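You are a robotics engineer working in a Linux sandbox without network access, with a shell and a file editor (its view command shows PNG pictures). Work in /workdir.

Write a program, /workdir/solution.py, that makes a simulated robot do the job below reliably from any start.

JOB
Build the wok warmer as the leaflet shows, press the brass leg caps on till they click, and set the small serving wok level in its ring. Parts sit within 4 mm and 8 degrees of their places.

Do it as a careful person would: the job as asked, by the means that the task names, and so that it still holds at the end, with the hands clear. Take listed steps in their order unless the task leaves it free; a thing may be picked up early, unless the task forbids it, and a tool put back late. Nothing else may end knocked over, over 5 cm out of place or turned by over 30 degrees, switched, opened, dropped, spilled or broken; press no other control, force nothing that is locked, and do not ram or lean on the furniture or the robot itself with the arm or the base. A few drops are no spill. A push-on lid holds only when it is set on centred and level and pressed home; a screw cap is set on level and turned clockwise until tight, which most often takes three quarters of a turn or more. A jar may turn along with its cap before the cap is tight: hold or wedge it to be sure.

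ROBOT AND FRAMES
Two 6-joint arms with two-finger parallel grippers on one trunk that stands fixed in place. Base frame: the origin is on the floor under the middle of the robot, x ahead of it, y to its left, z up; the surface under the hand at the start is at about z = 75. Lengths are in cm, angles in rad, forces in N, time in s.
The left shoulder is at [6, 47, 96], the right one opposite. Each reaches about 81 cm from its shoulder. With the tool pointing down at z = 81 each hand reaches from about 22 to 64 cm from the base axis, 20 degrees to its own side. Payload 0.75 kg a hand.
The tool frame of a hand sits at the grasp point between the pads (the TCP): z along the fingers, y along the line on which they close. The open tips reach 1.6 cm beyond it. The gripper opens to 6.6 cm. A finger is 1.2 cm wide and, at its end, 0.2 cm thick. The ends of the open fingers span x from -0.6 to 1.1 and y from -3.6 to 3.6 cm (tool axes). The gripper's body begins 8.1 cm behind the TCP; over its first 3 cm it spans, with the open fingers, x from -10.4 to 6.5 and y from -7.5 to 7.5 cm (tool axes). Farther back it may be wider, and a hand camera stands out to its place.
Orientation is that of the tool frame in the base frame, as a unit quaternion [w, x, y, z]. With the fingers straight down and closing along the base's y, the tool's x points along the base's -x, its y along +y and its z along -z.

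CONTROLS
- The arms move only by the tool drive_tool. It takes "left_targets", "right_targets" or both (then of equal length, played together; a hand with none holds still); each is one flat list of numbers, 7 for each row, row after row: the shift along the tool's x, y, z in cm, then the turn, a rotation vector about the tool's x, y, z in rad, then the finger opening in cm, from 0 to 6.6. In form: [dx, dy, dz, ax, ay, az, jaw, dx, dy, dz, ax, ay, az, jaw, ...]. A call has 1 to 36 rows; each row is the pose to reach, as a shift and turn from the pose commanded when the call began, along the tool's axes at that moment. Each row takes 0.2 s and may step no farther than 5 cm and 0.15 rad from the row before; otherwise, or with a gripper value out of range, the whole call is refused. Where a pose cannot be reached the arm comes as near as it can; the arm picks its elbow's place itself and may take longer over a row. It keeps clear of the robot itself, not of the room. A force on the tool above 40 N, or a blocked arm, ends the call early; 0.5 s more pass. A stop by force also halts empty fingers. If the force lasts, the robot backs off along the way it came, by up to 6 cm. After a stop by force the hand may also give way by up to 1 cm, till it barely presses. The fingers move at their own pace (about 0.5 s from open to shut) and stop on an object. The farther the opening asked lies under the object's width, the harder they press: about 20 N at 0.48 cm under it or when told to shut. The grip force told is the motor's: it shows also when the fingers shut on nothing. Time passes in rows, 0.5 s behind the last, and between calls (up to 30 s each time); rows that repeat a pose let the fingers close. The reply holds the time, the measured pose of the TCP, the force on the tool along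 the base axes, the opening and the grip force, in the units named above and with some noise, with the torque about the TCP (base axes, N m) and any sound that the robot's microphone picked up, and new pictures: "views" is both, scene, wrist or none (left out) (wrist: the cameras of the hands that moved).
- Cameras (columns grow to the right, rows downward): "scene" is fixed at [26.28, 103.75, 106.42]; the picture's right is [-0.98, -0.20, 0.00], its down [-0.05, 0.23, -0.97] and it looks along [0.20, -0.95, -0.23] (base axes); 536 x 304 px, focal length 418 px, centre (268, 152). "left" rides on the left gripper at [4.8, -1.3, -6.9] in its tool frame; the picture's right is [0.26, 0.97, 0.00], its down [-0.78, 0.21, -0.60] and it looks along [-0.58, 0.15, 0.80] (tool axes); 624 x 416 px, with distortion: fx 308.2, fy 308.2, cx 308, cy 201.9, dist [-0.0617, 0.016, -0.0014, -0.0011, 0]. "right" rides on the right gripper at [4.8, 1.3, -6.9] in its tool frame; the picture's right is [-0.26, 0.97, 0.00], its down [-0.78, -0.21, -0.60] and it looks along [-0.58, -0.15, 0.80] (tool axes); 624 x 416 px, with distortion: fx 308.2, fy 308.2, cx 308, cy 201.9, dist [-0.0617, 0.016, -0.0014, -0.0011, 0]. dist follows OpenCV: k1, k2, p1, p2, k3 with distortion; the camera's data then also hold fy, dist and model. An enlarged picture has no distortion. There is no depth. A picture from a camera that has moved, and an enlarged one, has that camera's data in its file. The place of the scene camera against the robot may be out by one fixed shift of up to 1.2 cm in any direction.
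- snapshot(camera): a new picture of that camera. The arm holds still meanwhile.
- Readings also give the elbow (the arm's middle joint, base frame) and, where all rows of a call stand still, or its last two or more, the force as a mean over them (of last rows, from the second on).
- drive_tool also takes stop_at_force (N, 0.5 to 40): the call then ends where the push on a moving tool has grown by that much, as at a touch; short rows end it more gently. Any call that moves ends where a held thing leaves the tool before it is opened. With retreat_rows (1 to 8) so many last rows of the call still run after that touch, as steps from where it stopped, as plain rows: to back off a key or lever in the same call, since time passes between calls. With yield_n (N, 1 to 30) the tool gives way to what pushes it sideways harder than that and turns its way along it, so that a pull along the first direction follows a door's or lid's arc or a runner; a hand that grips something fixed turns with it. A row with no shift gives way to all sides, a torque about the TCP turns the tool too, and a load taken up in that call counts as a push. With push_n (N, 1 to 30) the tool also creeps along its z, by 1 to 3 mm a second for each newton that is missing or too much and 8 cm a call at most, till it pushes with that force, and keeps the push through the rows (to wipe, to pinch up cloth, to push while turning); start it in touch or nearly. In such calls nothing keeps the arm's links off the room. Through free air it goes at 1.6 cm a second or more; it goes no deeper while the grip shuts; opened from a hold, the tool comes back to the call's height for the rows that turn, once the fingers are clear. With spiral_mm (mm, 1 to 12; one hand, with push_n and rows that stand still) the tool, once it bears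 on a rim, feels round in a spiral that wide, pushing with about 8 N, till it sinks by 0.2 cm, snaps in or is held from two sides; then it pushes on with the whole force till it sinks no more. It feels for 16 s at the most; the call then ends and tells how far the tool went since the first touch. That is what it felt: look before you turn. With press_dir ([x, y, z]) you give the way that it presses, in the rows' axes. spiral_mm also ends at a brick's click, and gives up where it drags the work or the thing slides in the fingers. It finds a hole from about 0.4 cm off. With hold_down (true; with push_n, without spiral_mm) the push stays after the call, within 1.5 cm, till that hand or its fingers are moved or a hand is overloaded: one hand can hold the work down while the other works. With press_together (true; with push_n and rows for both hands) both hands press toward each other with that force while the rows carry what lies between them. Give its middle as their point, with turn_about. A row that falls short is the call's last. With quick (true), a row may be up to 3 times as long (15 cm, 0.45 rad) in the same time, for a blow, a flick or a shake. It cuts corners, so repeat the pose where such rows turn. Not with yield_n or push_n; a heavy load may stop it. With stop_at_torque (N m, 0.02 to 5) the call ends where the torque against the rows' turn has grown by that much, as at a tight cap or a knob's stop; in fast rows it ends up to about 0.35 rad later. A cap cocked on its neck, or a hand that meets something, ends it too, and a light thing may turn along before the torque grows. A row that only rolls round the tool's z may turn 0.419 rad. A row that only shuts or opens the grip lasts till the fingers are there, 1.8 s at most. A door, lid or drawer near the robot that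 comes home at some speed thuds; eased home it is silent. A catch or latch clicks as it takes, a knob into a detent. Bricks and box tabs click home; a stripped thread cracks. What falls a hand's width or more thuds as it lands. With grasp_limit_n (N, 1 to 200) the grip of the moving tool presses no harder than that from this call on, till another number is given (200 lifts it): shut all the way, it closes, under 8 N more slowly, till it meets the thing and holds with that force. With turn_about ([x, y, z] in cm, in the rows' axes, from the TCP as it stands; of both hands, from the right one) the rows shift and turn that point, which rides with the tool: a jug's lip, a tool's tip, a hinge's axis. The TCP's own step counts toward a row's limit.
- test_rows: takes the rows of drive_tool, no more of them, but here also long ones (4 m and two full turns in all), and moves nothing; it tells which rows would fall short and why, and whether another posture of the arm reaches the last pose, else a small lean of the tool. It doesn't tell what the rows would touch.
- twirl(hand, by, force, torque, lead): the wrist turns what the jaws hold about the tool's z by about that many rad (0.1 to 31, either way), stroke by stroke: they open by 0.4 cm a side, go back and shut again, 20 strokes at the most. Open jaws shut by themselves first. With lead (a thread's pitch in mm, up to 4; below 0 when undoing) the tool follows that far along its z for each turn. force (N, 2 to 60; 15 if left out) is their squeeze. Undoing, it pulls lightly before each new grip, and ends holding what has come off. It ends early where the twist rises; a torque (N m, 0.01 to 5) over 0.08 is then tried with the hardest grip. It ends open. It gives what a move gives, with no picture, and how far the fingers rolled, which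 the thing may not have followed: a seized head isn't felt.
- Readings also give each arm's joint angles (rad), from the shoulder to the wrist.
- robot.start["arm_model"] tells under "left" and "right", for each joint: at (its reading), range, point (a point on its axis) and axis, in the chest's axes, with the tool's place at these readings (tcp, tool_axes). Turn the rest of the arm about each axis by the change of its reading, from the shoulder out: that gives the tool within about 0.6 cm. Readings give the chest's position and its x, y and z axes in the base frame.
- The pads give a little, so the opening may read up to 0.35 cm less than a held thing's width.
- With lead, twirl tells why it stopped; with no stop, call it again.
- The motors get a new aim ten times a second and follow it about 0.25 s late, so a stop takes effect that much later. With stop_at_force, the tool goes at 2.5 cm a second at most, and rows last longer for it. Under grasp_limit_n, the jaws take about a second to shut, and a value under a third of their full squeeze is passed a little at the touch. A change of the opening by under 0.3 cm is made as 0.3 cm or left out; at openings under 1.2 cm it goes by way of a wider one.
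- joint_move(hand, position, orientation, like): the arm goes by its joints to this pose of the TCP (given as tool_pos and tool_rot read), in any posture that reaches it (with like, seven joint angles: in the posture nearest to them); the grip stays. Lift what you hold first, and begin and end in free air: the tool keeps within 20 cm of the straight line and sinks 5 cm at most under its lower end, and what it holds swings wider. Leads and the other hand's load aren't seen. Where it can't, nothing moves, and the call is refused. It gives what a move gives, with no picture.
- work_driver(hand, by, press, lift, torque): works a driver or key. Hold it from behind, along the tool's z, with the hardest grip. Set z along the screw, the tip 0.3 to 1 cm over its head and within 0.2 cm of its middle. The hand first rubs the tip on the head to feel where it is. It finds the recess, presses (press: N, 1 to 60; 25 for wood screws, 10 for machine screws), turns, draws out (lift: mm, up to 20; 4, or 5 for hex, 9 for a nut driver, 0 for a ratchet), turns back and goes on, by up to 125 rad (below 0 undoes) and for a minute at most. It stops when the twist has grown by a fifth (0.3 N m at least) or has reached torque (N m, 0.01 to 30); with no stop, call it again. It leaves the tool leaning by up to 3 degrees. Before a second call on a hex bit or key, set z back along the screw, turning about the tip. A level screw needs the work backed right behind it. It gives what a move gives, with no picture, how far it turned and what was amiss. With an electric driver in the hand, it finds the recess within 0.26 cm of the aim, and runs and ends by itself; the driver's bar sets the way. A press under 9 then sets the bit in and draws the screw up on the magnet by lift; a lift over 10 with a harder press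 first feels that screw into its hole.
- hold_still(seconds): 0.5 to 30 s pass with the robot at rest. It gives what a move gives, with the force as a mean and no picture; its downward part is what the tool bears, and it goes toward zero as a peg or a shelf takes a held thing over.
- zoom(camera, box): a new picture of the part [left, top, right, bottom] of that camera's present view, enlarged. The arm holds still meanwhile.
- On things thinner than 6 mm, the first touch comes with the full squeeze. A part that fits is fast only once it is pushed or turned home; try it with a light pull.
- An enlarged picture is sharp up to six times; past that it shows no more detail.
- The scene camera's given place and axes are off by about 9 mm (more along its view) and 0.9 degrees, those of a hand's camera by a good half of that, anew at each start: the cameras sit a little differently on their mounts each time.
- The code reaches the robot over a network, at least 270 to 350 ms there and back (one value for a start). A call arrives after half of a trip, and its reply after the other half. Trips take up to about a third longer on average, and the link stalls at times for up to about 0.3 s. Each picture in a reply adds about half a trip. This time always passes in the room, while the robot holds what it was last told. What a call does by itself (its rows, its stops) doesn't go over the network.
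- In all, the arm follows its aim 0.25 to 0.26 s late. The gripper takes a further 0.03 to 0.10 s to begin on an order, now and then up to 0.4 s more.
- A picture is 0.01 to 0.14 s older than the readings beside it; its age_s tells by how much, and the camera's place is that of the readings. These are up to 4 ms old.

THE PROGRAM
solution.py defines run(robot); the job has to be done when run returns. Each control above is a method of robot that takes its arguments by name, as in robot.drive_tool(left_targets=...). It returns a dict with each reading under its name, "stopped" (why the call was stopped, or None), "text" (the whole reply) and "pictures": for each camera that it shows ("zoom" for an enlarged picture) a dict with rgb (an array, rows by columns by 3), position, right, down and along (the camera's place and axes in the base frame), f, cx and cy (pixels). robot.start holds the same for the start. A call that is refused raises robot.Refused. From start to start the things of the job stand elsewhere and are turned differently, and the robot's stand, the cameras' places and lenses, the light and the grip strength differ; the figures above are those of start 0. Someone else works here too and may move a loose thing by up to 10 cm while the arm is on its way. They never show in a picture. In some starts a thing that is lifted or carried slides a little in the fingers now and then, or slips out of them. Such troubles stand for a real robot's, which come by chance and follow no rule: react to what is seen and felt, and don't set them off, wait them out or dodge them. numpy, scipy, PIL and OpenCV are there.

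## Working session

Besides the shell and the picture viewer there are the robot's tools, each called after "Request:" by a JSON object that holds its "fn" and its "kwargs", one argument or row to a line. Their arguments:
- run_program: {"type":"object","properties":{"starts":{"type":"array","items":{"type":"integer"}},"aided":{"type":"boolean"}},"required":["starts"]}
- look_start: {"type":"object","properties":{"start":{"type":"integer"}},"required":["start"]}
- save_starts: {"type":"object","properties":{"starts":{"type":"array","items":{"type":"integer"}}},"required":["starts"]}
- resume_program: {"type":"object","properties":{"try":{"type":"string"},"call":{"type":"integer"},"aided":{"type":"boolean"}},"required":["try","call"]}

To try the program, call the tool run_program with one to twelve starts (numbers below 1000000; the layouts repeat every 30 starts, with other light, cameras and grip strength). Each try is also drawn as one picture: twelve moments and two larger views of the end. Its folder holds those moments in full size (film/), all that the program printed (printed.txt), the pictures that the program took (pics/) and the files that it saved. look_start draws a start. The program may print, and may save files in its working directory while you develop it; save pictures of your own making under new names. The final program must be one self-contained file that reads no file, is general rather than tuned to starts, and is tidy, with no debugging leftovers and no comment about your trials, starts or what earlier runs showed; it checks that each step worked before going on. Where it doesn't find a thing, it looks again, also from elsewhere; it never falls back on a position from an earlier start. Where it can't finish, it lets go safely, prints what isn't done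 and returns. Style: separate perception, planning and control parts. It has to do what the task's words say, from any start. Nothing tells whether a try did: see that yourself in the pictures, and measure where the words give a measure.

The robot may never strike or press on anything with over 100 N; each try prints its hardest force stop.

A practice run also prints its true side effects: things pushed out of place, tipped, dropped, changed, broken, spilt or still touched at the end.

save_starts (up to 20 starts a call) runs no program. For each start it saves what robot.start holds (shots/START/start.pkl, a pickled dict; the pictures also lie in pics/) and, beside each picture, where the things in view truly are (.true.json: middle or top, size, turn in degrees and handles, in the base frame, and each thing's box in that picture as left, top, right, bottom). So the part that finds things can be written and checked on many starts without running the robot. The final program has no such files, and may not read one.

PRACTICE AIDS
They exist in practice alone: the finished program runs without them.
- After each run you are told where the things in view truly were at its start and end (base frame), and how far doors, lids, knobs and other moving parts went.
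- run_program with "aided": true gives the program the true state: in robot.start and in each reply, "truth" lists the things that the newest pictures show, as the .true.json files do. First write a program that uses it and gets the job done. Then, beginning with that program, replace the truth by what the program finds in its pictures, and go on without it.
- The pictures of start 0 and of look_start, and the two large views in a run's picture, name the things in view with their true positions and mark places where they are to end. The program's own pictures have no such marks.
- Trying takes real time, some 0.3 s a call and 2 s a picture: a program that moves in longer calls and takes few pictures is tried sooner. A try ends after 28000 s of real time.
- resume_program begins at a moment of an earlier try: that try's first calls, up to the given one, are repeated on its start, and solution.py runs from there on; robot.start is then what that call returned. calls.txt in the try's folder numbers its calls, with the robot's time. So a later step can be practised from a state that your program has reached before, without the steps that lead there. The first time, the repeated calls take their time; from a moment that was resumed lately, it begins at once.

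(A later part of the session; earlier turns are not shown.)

```bash
cd /workdir; ls -la src dev; wc -l src/*; cat src/10_geometry.py src/20_kinematics.py
```

```text
dev:
total 72628
drwxr-xr-x 2 agent agent     4096 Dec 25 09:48 .
drwxr-xr-x 8 agent agent     4096 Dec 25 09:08 ..
-rw-r--r-- 1 agent agent     1145 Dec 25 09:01 a2.py
-rw-r--r-- 1 agent agent     2028 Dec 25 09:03 a3.py
-rw-r--r-- 1 agent agent     1052 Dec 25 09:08 a4.py
-rw-r--r-- 1 agent agent     1072 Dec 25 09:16 a5.py
-rw-r--r-- 1 agent agent      535 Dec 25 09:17 a6.py
-rw-r--r-- 1 agent agent      448 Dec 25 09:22 a7.py
-rw-r--r-- 1 agent agent      661 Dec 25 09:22 a8.py
-rw-r--r-- 1 agent agent      442 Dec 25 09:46 a9.py
-rw-r--r-- 1 agent agent      598 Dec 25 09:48 c1.py
-rw-r--r-- 1 agent agent      352 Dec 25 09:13 cal19.py
-rw-r--r-- 1 agent agent    57110 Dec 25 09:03 cal_006_start19.pkl
-rw-r--r-- 1 agent agent  3225728 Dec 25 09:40 carve.npy
-rw-r--r-- 1 agent agent     1882 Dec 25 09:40 carve.py
-rw-r--r-- 1 agent agent     5096 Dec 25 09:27 ctl1.py
-rw-r--r-- 1 agent agent     1469 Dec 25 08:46 e1.py
-rw-r--r-- 1 agent agent     1616 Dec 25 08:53 e2.py
-rw-r--r-- 1 agent agent     1931 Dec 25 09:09 e3.py
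-rw-r--r-- 1 agent agent     3122 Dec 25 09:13 e4.py
-rw-r--r-- 1 agent agent     1460 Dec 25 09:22 e5.py
-rw-r--r-- 1 agent agent     4575 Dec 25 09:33 e6.py
-rw-r--r-- 1 agent agent     1771 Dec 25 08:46 exp_base.py
-rw-r--r-- 1 agent agent      586 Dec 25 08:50 g1.py
-rw-r--r-- 1 agent agent     3290 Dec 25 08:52 g2.py
-rw-r--r-- 1 agent agent     2369 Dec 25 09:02 g3.py
-rw-r--r-- 1 agent agent     1139 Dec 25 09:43 h1.py
-rw-r--r-- 1 agent agent      265 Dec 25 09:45 hdr.py
-rw-r--r-- 1 agent agent     1181 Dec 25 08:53 kin0.py
-rw-r--r-- 1 agent agent      834 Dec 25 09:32 layouts.py
-rw-r--r-- 1 agent agent     1715 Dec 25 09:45 lib.py
-rw-r--r-- 1 agent agent   117942 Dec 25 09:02 mask_left.png
-rw-r--r-- 1 agent agent   126551 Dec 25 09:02 mask_right.png
-rwxr-xr-x 1 agent agent      121 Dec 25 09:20 mk.sh
-rw-r--r-- 1 agent agent     1328 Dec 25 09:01 plot.py
-rw-r--r-- 1 agent agent      780 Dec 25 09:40 rect8.py
-rw-r--r-- 1 agent agent     1041 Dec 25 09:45 s1.py
-rw-r--r-- 1 agent agent 17854928 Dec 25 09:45 shape_cap.pkl
-rw-r--r-- 1 agent agent 11654748 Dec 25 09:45 shape_collar.pkl
-rw-r--r-- 1 agent agent 17854928 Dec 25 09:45 shape_holder.pkl
-rw-r--r-- 1 agent agent 11654748 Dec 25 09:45 shape_leg.pkl
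-rw-r--r-- 1 agent agent 11654748 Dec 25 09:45 shape_plate.pkl
-rw-r--r-- 1 agent agent      604 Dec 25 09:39 sheet.py
-rw-r--r-- 1 agent agent     3041 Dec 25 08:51 vis0.py

src:
total 68
drwxr-xr-x 2 agent agent 4096 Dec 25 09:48 .
drwxr-xr-x 8 agent agent 4096 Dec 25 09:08 ..
-rw-r--r-- 1 agent agent 3889 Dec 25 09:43 10_geometry.py
-rw-r--r-- 1 agent agent 5884 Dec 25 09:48 20_kinematics.py
-rw-r--r-- 1 agent agent 6170 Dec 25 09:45 30_solids.py
-rw-r--r-- 1 agent agent 7915 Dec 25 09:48 40_shapes.py
-rw-r--r-- 1 agent agent 8143 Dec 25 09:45 50_vision.py
-rw-r--r-- 1 agent agent 5604 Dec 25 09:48 55_calibration.py
-rw-r--r-- 1 agent agent 6127 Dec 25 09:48 60_control.py
-rw-r--r-- 1 agent agent 7156 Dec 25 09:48 70_world.py
  134 src/10_geometry.py
  115 src/20_kinematics.py
  119 src/30_solids.py
  167 src/40_shapes.py
  148 src/50_vision.py
  121 src/55_calibration.py
  130 src/60_control.py
  171 src/70_world.py
 1105 total
# ----------------------------------------------------------------------------
# Geometry: poses are 4 x 4 matrices, lengths in cm, angles in rad
# ----------------------------------------------------------------------------

UP = np.array([0.0, 0.0, 1.0])


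def unit(v):
    v = np.asarray(v, float)
    return v / (np.linalg.norm(v, axis=-1, keepdims=True) + 1e-12)


def wrap(angle, period=2 * np.pi):
    return (angle + period / 2) % period - period / 2


def heading(angle):
    return np.array([np.cos(angle), np.sin(angle), 0.0])


def azimuth(v):
    return np.arctan2(v[1], v[0])


def angle_between(a, b):
    return np.arccos(np.clip(unit(a) @ unit(b), -1, 1))


def pose(position=(0, 0, 0), rotation=None):
    T = np.eye(4)
    T[:3, 3] = position
    if rotation is not None:
        T[:3, :3] = rotation
    return T


def shift(x=0.0, y=0.0, z=0.0):
    return pose((x, y, z))


def turn(vector):
    return pose(rotation=cv2.Rodrigues(np.asarray(vector, float))[0])


def turn_x(a):
    c, s = np.cos(a), np.sin(a)
    return np.array([[1, 0, 0, 0], [0, c, -s, 0], [0, s, c, 0], [0, 0, 0, 1.0]])


def turn_y(a):
    c, s = np.cos(a), np.sin(a)
    return np.array([[c, 0, s, 0], [0, 1, 0, 0], [-s, 0, c, 0], [0, 0, 0, 1.0]])


def turn_z(a):
    c, s = np.cos(a), np.sin(a)
    return np.array([[c, -s, 0, 0], [s, c, 0, 0], [0, 0, 1, 0], [0, 0, 0, 1.0]])


def rotation_vector(T):
    return Rotation.from_matrix(T[:3, :3]).as_rotvec()


def inverse(T):
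    return pose(-T[:3, :3].T @ T[:3, 3], T[:3, :3].T)


def apply(T, points):
    return np.asarray(points) @ T[:3, :3].T + T[:3, 3]


def twisted(T, twist):
    """T shifted by twist[:3] and turned about its own origin by twist[3:], in base axes."""
    return pose(T[:3, 3] + twist[:3], turn(twist[3:])[:3, :3] @ T[:3, :3])


def difference(T, origin):
    """The twist that takes `origin` to T."""
    return np.r_[T[:3, 3] - origin[:3, 3], rotation_vector(T @ inverse(origin))]


def raised(T, height):
    return shift(z=height) @ T


def frame(position, z_axis, x_hint=(1.0, 0.0, 0.0)):
    """The pose with this z axis whose x axis lies nearest to the hint."""
    z = unit(z_axis)
    y = np.cross(z, x_hint)
    y = unit(y if np.linalg.norm(y) > 1e-6 else np.cross(z, (0.0, 1.0, 0.0)))
    return pose(position, np.stack([np.cross(y, z), y, z], 1))


def tilt_of(T):
    return angle_between(T[:3, 2], UP)


def yaw_of(T):
    return azimuth(T[:3, 0])


def tool_pose(position, facing, pitch=0.0):
    """A hand that points down, its camera looking toward `facing`, its tips swung ahead by `pitch`."""
    return pose(position) @ turn_z(facing) @ turn_y(np.pi - pitch)


def transfer(origin, point):
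    """The matrix that restates a twist about `origin` as one about `point`."""
    A = np.eye(6)
    A[:3, 3:] = np.cross(np.eye(3), np.asarray(point) - origin).T
    return A


def freedom(shifts, turns, axes=np.eye(4), pivot=None, origin=None):
    """Six twists of one standard deviation each, along and about `axes`; the turns go about `pivot`."""
    A = np.kron(np.eye(2), axes[:3, :3]) * np.r_[np.broadcast_to(shifts, 3), np.broadcast_to(turns, 3)]
    return A if pivot is None else transfer(pivot, origin) @ A


def circle(radius, count, centre=(0.0, 0.0, 0.0)):
    """Points of a level circle, with their tangents and outward normals."""
    angles = (np.arange(count) + 0.5) * 2 * np.pi / count
    outward = np.stack([np.cos(angles), np.sin(angles), 0 * angles], 1)
    return centre + radius * outward, np.cross(UP, outward), outward


def segment(a, b, count):
    """Points of a straight line, with their tangents."""
    a, b = np.asarray(a, float), np.asarray(b, float)
    return a + (b - a) * ((np.arange(count) + 0.5) / count)[:, None], np.tile(unit(b - a), (count, 1))


def grid(*axes):
    return np.stack(np.meshgrid(*axes, indexing="ij"), -1).reshape(-1, len(axes)).astype(float)
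# ----------------------------------------------------------------------------
# Kinematics of one arm, and its calibration
# ----------------------------------------------------------------------------

class Kinematics:
    """Nominal chain of an arm plus the errors found by calibration.

    `errors` holds six joint offsets, a twist of the camera on the hand and a
    twist of the whole arm about the middle of the work area.
    """

    UPPER, ELBOW_OFFSET, FOREARM, HAND = 30.0, 5.955, 30.0, 19.97
    WORK_CENTRE = np.array([42.0, 0.0, 78.0])
    ERROR_SPREAD = np.array([0.02, 0.015, 0.015, 0.05, 0.04, 0.04,
                             0.4, 0.4, 0.4, 0.012, 0.012, 0.012,
                             0.6, 0.6, 0.6, 0.006, 0.006, 0.006])

    def __init__(self, side, start):
        model = start["arm_model"][side]
        self.sign = 1 if side == "right" else -1
        self.shoulder = np.array(model["point"][1]) + np.round(start["chest position"])
        self.low, self.high = np.delete(np.array(model["range"]), 2, 0).T
        self.side = side
        self.given_mount = inverse(given_tool_pose(start, side)) @ given_camera_pose(start["pictures"][side])
        self.set_errors(np.zeros(18))

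    def set_errors(self, errors):
        self.errors = np.array(errors, float)
        self.offsets = self.errors[:6]
        self.mount = twisted(self.given_mount, self.errors[6:12])
        centre = pose(self.WORK_CENTRE)
        self.placing = twisted(centre, self.errors[12:]) @ inverse(centre)

    def links(self, q):
        """The nominal frames behind each of the six joints."""
        s = self.sign
        waist = pose(self.shoulder) @ turn_z(s * q[0])
        upper = waist @ turn_y(q[1])
        fore = upper @ shift(self.ELBOW_OFFSET, 0, self.UPPER) @ turn_y(q[2])
        rolled = fore @ shift(z=self.FOREARM) @ turn_z(s * q[3])
        bent = rolled @ turn_y(q[4])
        return waist, upper, fore, rolled, bent, bent @ turn_z(s * q[5])

    def forward(self, q):
        return self.links(q)[-1] @ shift(z=self.HAND)

    def jacobian(self, q, point):
        """Motion of a point of the hand and turn of the hand for each joint (6 x 6)."""
        links = self.links(q)
        axes = np.array([T[:3, 1] if k in (1, 2, 4) else self.sign * T[:3, 2] for k, T in enumerate(links)])
        origins = np.array([T[:3, 3] for T in links])
        return np.vstack([np.cross(axes, point - origins).T, axes.T])

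    def backward(self, T):
        """Nominal joint angles (elbow up) for tool poses T (..., 4, 4); NaN beyond full stretch."""
        R = T[..., :3, :3]
        wrist = T[..., :3, 3] - self.HAND * R[..., 2] - self.shoulder
        x, y, z = wrist[..., 0], wrist[..., 1], wrist[..., 2]
        upper, crank = np.hypot(self.UPPER, self.ELBOW_OFFSET), np.arctan2(self.ELBOW_OFFSET, self.UPPER)
        cosine = (x * x + y * y + z * z - upper ** 2 - self.FOREARM ** 2) / (2 * upper * self.FOREARM)
        bend = np.arccos(np.where(np.abs(cosine) < 1, cosine, np.nan))
        waist = np.arctan2(y, x)
        lean = (np.arctan2(np.hypot(x, y), z) - crank
                - np.arctan2(self.FOREARM * np.sin(bend), upper + self.FOREARM * np.cos(bend)))
        cw, sw, cf, sf = np.cos(waist), np.sin(waist), np.cos(lean + bend + crank), np.sin(lean + bend + crank)
        forearm_axes = np.stack([np.stack([cw * cf, sw * cf, -sf], -1), np.stack([-sw, cw, 0 * cw], -1),
                                 np.stack([cw * sf, sw * sf, cf], -1)], -2)
        M = forearm_axes @ R
        return np.stack([self.sign * waist, lean, bend + crank,
                         self.sign * np.arctan2(M[..., 1, 2], M[..., 0, 2]),
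                         np.arccos(np.clip(M[..., 2, 2], -1, 1)),
                         self.sign * np.arctan2(M[..., 2, 1], -M[..., 2, 0])], -1)

    def tool(self, q):
        """Where the hand truly is at these joint readings."""
        return self.placing @ self.forward(q + self.offsets)

    def camera(self, q):
        return self.tool(q) @ self.mount

    def joints(self, T):
        """The joint readings at which the hand truly is at T."""
        return self.backward(inverse(self.placing) @ T) - self.offsets

    def joints_of_reply(self, reply):
        """Joint readings, sharpened with the finer reading of the tool's pose."""
        q = np.delete(reply[self.side + "_joint angles"], 2)
        T = self.forward(q)
        weights = np.repeat([1 / 0.01, 1 / 0.0006], 3)
        A = np.vstack([self.jacobian(q, T[:3, 3]) * weights[:, None], np.eye(6) / 0.0007])
        b = np.r_[difference(given_tool_pose(reply, self.side), T) * weights, np.zeros(6)]
        return q + np.linalg.lstsq(A, b, rcond=None)[0]

    def error_jacobian(self, q, point):
        """Motion of a point that rides with the camera, and its turn, for each of the errors (6 x 18)."""
        tool_axes = np.kron(np.eye(2), self.tool(q)[:3, :3])
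        return np.hstack([self.jacobian(q + self.offsets, apply(inverse(self.placing), point)),
                          transfer(self.camera(q)[:3, 3], point) @ tool_axes, transfer(self.WORK_CENTRE, point)])

    def slack(self, T):
        """How far (rad) the poses T are from a joint's end or a singular posture; below 0 is out of reach."""
        q = self.joints(T)
        margins = np.concatenate([q - self.low, self.high - q, q[..., 2:3] - 0.3, q[..., 4:5] - 0.25,
                                  2.2 - np.abs(q[..., 3:4]), 1.45 - np.abs(q[..., :1]), 2.5 - q[..., 2:3]], -1)
        return np.nan_to_num(margins.min(-1), nan=-1.0)


def given_camera_pose(picture):
    u, _, v = np.linalg.svd(np.array([picture["right"], picture["down"], picture["along"]], float).T)
    return pose(picture["position"], u @ v)


def given_tool_pose(reply, side):
    w, x, y, z = reply[side + "_tool_rot"]
    return pose(reply[side + "_tool_pos"], Rotation.from_quat([x, y, z, w]).as_matrix())
```

```bash
cd /workdir; cat src/30_solids.py src/40_shapes.py
```

```text
# ----------------------------------------------------------------------------
# Solids: what can be touched, and what hides other things from a camera
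# ----------------------------------------------------------------------------

class Hull:
    """The convex solid round some corners."""

    def __init__(self, corners):
        self.corners = np.asarray(corners, float)
        bevels = unit([d for d in grid(*[(-1, 0, 1)] * 3) if 0 < np.abs(d).sum() < 3])
        normals = np.unique(np.vstack([ConvexHull(self.corners).equations[:, :3], bevels]).round(3) + 0.0, axis=0)
        self.normals, self.limits = normals, (self.corners @ normals.T).max(0)

    def distance(self, points):
        return (points @ self.normals.T - self.limits).max(-1)

    def hides(self, eye, points, margin=0.0):
        at_eye = self.normals @ eye - self.limits - margin
        at_points = points @ self.normals.T - self.limits - margin
        crossing = at_eye / (at_eye - at_points + 1e-12)
        enters = np.where(at_eye > 0, np.where(at_points < 0, crossing, 2.0), 0.0).max(-1)
        leaves = np.where((at_eye <= 0) & (at_points > 0), crossing, 1.0).min(-1)
        return enters < leaves

    def surface(self, spacing):
        low, high = self.corners.min(0), self.corners.max(0)
        points = grid(*[np.linspace(a, b, int((b - a) / spacing) + 2) for a, b in zip(low, high)])
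        return points[np.abs(self.distance(points)) < 0.01]


def box(x, y, z):
    return Hull(grid(x, y, z))


class Lathe:
    """A solid turned about z from a closed profile of (radius, height), listed anticlockwise."""

    def __init__(self, *profile):
        self.starts = np.array(profile, float)
        self.steps = np.roll(self.starts, -1, 0) - self.starts
        self.normals = unit(self.steps[:, ::-1] * (1, -1))

    def hides(self, eye, points, margin=0.0):
        rays = unit(eye - points)
        (r, z), (dr, dz) = self.starts.T, self.steps.T
        reach, slope = dz * r + dr * (points[:, 2:] - z), dr * rays[:, 2:]
        a = dz ** 2 * (rays[:, :2] ** 2).sum(1, keepdims=True) - slope ** 2
        b = dz ** 2 * (points[:, :2] * rays[:, :2]).sum(1, keepdims=True) - reach * slope
        c = dz ** 2 * (points[:, :2] ** 2).sum(1, keepdims=True) - reach ** 2
        root = np.sqrt(np.maximum(b * b - a * c, 0))
        t = np.stack([-b - root, -b + root]) / np.where(np.abs(a) < 1e-12, 1e-12, a)
        hits = points[:, None] + t[..., None] * rays[:, None]
        offsets = np.stack([np.hypot(hits[..., 0], hits[..., 1]), hits[..., 2]], -1) - self.starts
        along = (offsets * self.steps).sum(-1) / (self.steps ** 2).sum(-1)
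        on_face = (np.abs((offsets * self.normals).sum(-1)) < 1e-3) & (along >= 0) & (along <= 1)
        return (on_face & (t > 0.04) & (t < np.linalg.norm(eye - points, axis=1)[:, None])).any((0, 2))

    def surface(self, spacing):
        rings = [start + step * k for start, step in zip(self.starts, self.steps)
                 for k in np.linspace(0, 1, int(np.linalg.norm(step) / spacing) + 1, endpoint=False)]
        return np.vstack([circle(r, int(2 * np.pi * r / spacing) + 4, (0, 0, z))[0] for r, z in rings])

    def outline(self, eye, spacing):
        """Creases and contours as (points, tangents, outward normals, whether it is a contour)."""
        found = []
        for k, ((r, z), (dr, dz), after) in enumerate(zip(self.starts, self.steps, self.normals)):
            before = self.normals[k - 1]
            if r > 0:
                points, tangents, outward = circle(r, max(int(2 * np.pi * r / spacing), 14), (0, 0, z))
                first, second = (n[0] * outward + n[1] * UP for n in (before, after))
                front = [((eye - points) * n).sum(1) > 0 for n in (first, second)]
                convex = before[0] * after[1] - before[1] * after[0] > 0
                contour = (front[0] != front[1]) & convex
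                keep = contour | (front[0] & front[1] & (before @ after < 0.85))
                found.append([a[keep] for a in (points, tangents, unit(first + second), contour)])
            lever = after[0] * np.hypot(eye[0], eye[1])
            height = after @ (r, z - eye[2])
            if abs(height) < abs(lever) and r + dr / 2 > 0 and after[0] > 0:
                count = int(np.hypot(dr, dz) / spacing) + 1
                for side in (-1, 1):
                    outward = heading(azimuth(eye) + side * np.arccos(height / lever))
                    ends = r * outward + z * UP, (r + dr) * outward + (z + dz) * UP
                    found.append([*segment(*ends, count), np.tile(after[0] * outward + after[1] * UP, (count, 1)),
                                  np.ones(count, bool)])
        points, tangents, normals, contour = (np.concatenate(a) for a in zip(*found))
        seen = ~self.hides(eye, points + 0.02 * normals)
        return points[seen], tangents[seen], normals[seen], contour[seen]


class Hand:
    """The gripper's shape in its tool frame. The middle of the fingertips is not quite on the tool's axis."""

    TIP_X, TIP_Z, WIDEST = 0.35, 1.63, 6.6
    FINGER = Hull(np.vstack([grid((-0.17, 0.87), (-0.07, 0.08), (TIP_Z,)), grid((-2.9, 2.0), (0.45, 2.2), (-3.3,)),
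                             grid((-3.2, 3.0), (0.6, 2.7), (-4.8,)), grid((-2.2, 2.2), (0.6, 3.0), (-7.4,))]))
    BODY = (box((-2.2, 2.2), (-7.6, 7.6), (-9.9, -7.3)), box((-2.6, 2.6), (-2.6, 2.6), (-22.0, -9.9)),
            box((-10.5, -2.0), (-3.2, 3.2), (-13.6, -9.4)))
    CAMERA = box((2.0, 6.7), (-2.6, 2.6), (-9.4, -6.9))
    MIRROR = np.diag([1.0, -1.0, 1.0, 1.0])

    @classmethod
    def fingers(cls, opening):
        return [(side @ shift(y=opening / 2), cls.FINGER) for side in (np.eye(4), cls.MIRROR)]

    @classmethod
    def solids(cls, opening):
        return cls.fingers(opening) + [(np.eye(4), hull) for hull in (*cls.BODY, cls.CAMERA)]


def moved(T, solids):
    return [(T @ place, solid) for place, solid in solids]


def hidden(solids, eye, points, margin=0.0):
    result = np.zeros(len(points), bool)
    for place, solid in solids:
        back = inverse(place)
        result |= solid.hides(apply(back, eye), apply(back, points), margin)
    return result
# ----------------------------------------------------------------------------
# The parts' shapes. Each has its origin in the middle of its underside, z up
# ----------------------------------------------------------------------------

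# Directions in (log red, log green, log blue) in which a material differs from its surroundings.
ANY = np.zeros(3)
DARK = -np.ones(3) / 3
BRASS = np.array([0.8, 0.0, -0.8])
BLUE = np.array([-0.6, 0.0, 0.6])
GREEN = np.array([-1.0, 1.0, 0.0])
WOOD = np.array([1.0, 0.0, -1.0])


def edges(points, tangents, outward, tint):
    """Rows of 12 numbers: points of an edge, its direction, its outer side and the tint of its inner side."""
    return np.hstack([points, tangents, *(np.broadcast_to(a, points.shape) for a in (outward, tint))])


class Shape:
    """A rigid thing as cameras and hands meet it."""

    def __init__(self, name, solids, tint):
        self.name, self.solids, self.tint = name, solids, tint
        self.cloud = np.vstack([apply(place, solid.surface(0.45)) for place, solid in solids])
        self.height = self.cloud[:, 2].max()
        self.middle = np.array([0.0, 0.0, self.height / 2])
        self.size = np.linalg.norm(self.cloud - self.middle, axis=1).max()
        self.spacing = 0.1 + self.size / 25


class Turned(Shape):
    def __init__(self, name, tint, *profile):
        self.body = Lathe(*profile)
        self.radius = self.body.starts[:, 0].max()
        super().__init__(name, [(np.eye(4), self.body)], tint)

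    def outline(self, eye):
        points, tangents, normals, contour = self.body.outline(eye, self.spacing)
        return edges(points, tangents, normals, contour[:, None] * self.tint)


class Cell(Turned):
    DOT = 0.8

    def outline(self, eye):
        dot = edges(*circle(self.DOT, 16, (0, 0, self.height)), -BLUE)
        return np.vstack([super().outline(eye), dot[:len(dot) * int(eye[2] > self.height)]])


class Ring(Turned):
    HOLE = 0.4

    def outline(self, eye):
        face = self.height if eye[2] > self.height else 0.0
        holes = [edges(*circle(self.HOLE, 14, (x, y, face)), ANY) for x, y in Base.SOCKETS]
        return np.vstack([super().outline(eye), *holes])


class Wok(Turned):
    """The handles lie along x."""

    HANDLE = np.array([[8.0, -2.2, 5.6], [11.0, -1.8, 5.9], [11.0, 1.8, 5.9], [8.0, 2.2, 5.6]])
    WIRE = 0.25

    def outline(self, eye):
        found = []
        for side in (-1, 1):
            for a, b in zip(self.HANDLE[:-1] * (side, 1, 1), self.HANDLE[1:] * (side, 1, 1)):
                points, tangents = segment(a, b, 8)
                across = unit(np.cross(tangents, eye - points))
                found += [edges(points + s * self.WIRE * across, tangents, s * across, ANY) for s in (-1, 1)]
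        wires = np.vstack(found)
        return np.vstack([super().outline(eye), wires[~self.body.hides(eye, wires[:, :3])]])


class Plate(Shape):
    """It stands in the x-z plane."""

    HALF_WIDTH, HALF_THICK, HEIGHT, CORNER, HOLE = 3.5, 0.15, 5.6, 0.35, 0.28
    HOLES = grid((-1.8, 0.0, 1.8), (2.2, 3.8))

    def __init__(self):
        body = box((-self.HALF_WIDTH, self.HALF_WIDTH), (-self.HALF_THICK, self.HALF_THICK), (0, self.HEIGHT))
        super().__init__("wind plate", [(np.eye(4), body)], GREEN)

    def outline(self, eye):
        near = np.array([0.0, np.copysign(self.HALF_THICK, eye[1]), 0.0])
        corners = np.array([(-1, 0, 0), (1, 0, 0), (1, 0, 1), (-1, 0, 1)]) * (self.HALF_WIDTH, 0, self.HEIGHT)
        found = []
        for a, b in zip(corners, np.roll(corners, -1, 0)):
            points, tangents = segment(a + self.CORNER * unit(b - a), b - self.CORNER * unit(b - a), 18)
            outward = np.cross(tangents[0], (0, 1, 0))
            if outward @ (eye - a) > 0:
                found += [edges(points - near, tangents, outward - unit(near), GREEN),
                          edges(points + near, tangents, outward + unit(near), ANY)]
            else:
                found.append(edges(points + near, tangents, outward, GREEN))
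        for x, z in self.HOLES:
            points, tangents, outward = (a[:, [0, 2, 1]] for a in circle(self.HOLE, 10))
            sharp = (outward @ (eye - (x, 0, z)) > 0) & (abs(unit(eye - (x, 0, z))[1]) > 0.6)
            found.append(edges(points + near + (x, 0, z), tangents, outward, -GREEN)[sharp])
        return np.vstack(found)


class Base(Shape):
    """The slots lie toward +x, +y and -x; the side toward -y is open."""

    RADIUS, FLOOR = 9.8, 1.0
    SOCKETS = grid((-5.515, 5.515), (-5.515, 5.515))
    SOCKET = (0.735, 1.125, 2.2)
    SEAT = (2.921, 3.282, 1.58)
    SLOTS = [turn_z(k * np.pi / 2) @ shift(5.8) @ turn_z(np.pi / 2) for k in range(3)]
    SLOT_LENGTH, SLOT_GAP, SLOT_WIDTH, SLOT_TOP = 3.89, 0.172, 0.534, 1.85

    def __init__(self, detailed=True):
        def tube(inner, outer, top):
            return Lathe((inner, self.FLOOR), (outer, self.FLOOR), (outer, top), (inner, top))

        self.disc = Lathe((0, 0), (self.RADIUS, 0), (self.RADIUS, self.FLOOR), (0, self.FLOOR))
        wall = box((-self.SLOT_LENGTH, self.SLOT_LENGTH), (self.SLOT_GAP, self.SLOT_WIDTH), (self.FLOOR, self.SLOT_TOP))
        solids = [(np.eye(4), self.disc), (np.eye(4), tube(*self.SEAT))]
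        solids += [(shift(x, y), tube(*self.SOCKET)) for x, y in self.SOCKETS]
        solids += [(slot @ turn_z(a), wall) for slot in self.SLOTS for a in (0, np.pi)]
        super().__init__("base", solids, DARK)
        found = []
        for centre, (inner, outer, top), count in [((0, 0), self.SEAT, 36)] + [(c, self.SOCKET, 14) for c in self.SOCKETS]:
            found += [edges(*circle(outer, count, (*centre, top)), -DARK), edges(*circle(inner, count, (*centre, top)), DARK)]
        for slot in self.SLOTS:
            for offset, tint in ((self.SLOT_WIDTH, -DARK), (self.SLOT_GAP, DARK)):
                for side in (-1, 1):
                    ends = apply(slot, [(x, side * offset, self.SLOT_TOP) for x in (-3.2, 3.2)])
                    found.append(edges(*segment(*ends, 10), side * slot[:3, 1], tint))
        self.details = np.vstack(found) if detailed else np.zeros((0, 12))

    def outline(self, eye):
        points, tangents, outward = circle(self.RADIUS, 100)
        points[:, 2] = self.FLOOR * (((eye - points) * outward).sum(1) < 0)
        return np.vstack([edges(points, tangents, outward, DARK), self.details])


class Board(Shape):
    THICKNESS = 0.9

    def __init__(self, name, length, width):
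        self.half = np.array([length, width]) / 2
        self.name, self.height, self.middle = name, self.THICKNESS, np.zeros(3)

    def outline(self, eye):
        corners = np.array([(-1, -1, 0), (1, -1, 0), (1, 1, 0), (-1, 1, 0)]) * (*self.half, 0)
        found = []
        for a, b in zip(corners, np.roll(corners, -1, 0)):
            points, tangents = segment(a, b, 30)
            outward = np.cross(tangents[0], UP)
            found.append(edges(points + UP * self.height * (outward @ (eye - a) < 0), tangents, outward, WOOD))
        return np.vstack(found)


BASE = Base()
RIM = Base(detailed=False)
PLATE = Plate()
HOLDER = Turned("burner holder", ANY, (0, 0), (2.75, 0), (2.85, 0.1), (2.85, 2.6), (2.71, 2.6), (2.57, 2.4), (2.57, 0.3), (0, 0.3))
CELL = Cell("fuel cell", BLUE, (0, 0), (2.4, 0), (2.5, 0.1), (2.5, 3.4), (0, 3.4))
COLLAR = Turned("flame collar", BRASS, (2.72, 0), (2.9, 0), (2.9, 1.05), (2.75, 1.2), (1.0, 1.2), (1.0, 0.9), (2.57, 0.9), (2.57, 0.15))
LEG = Turned("leg", ANY, (0, 0), (0.62, 0), (0.7, 0.08), (0.7, 7.8), (0.35, 7.8), (0.35, 9.1), (0.15, 9.4), (0, 9.4))
CAP = Turned("leg cap", BRASS, (0.52, 0), (0.8, 0), (0.8, 1.05), (0.72, 1.24), (0.5, 1.33), (0, 1.35), (0, 1.1), (0.37, 1.1), (0.37, 0.15))
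RING = Ring("wok ring", DARK, (5.3, 0), (8.9, 0), (8.9, 0.6), (5.3, 0.6))
WOK = Wok("wok", ANY, (0, 0), (3.0, 0), (5.3, 1.5), (7.0, 3.6), (8.35, 6.2), (8.05, 6.2), (6.75, 3.75), (5.1, 1.75), (2.9, 0.3), (0, 0.3))
```

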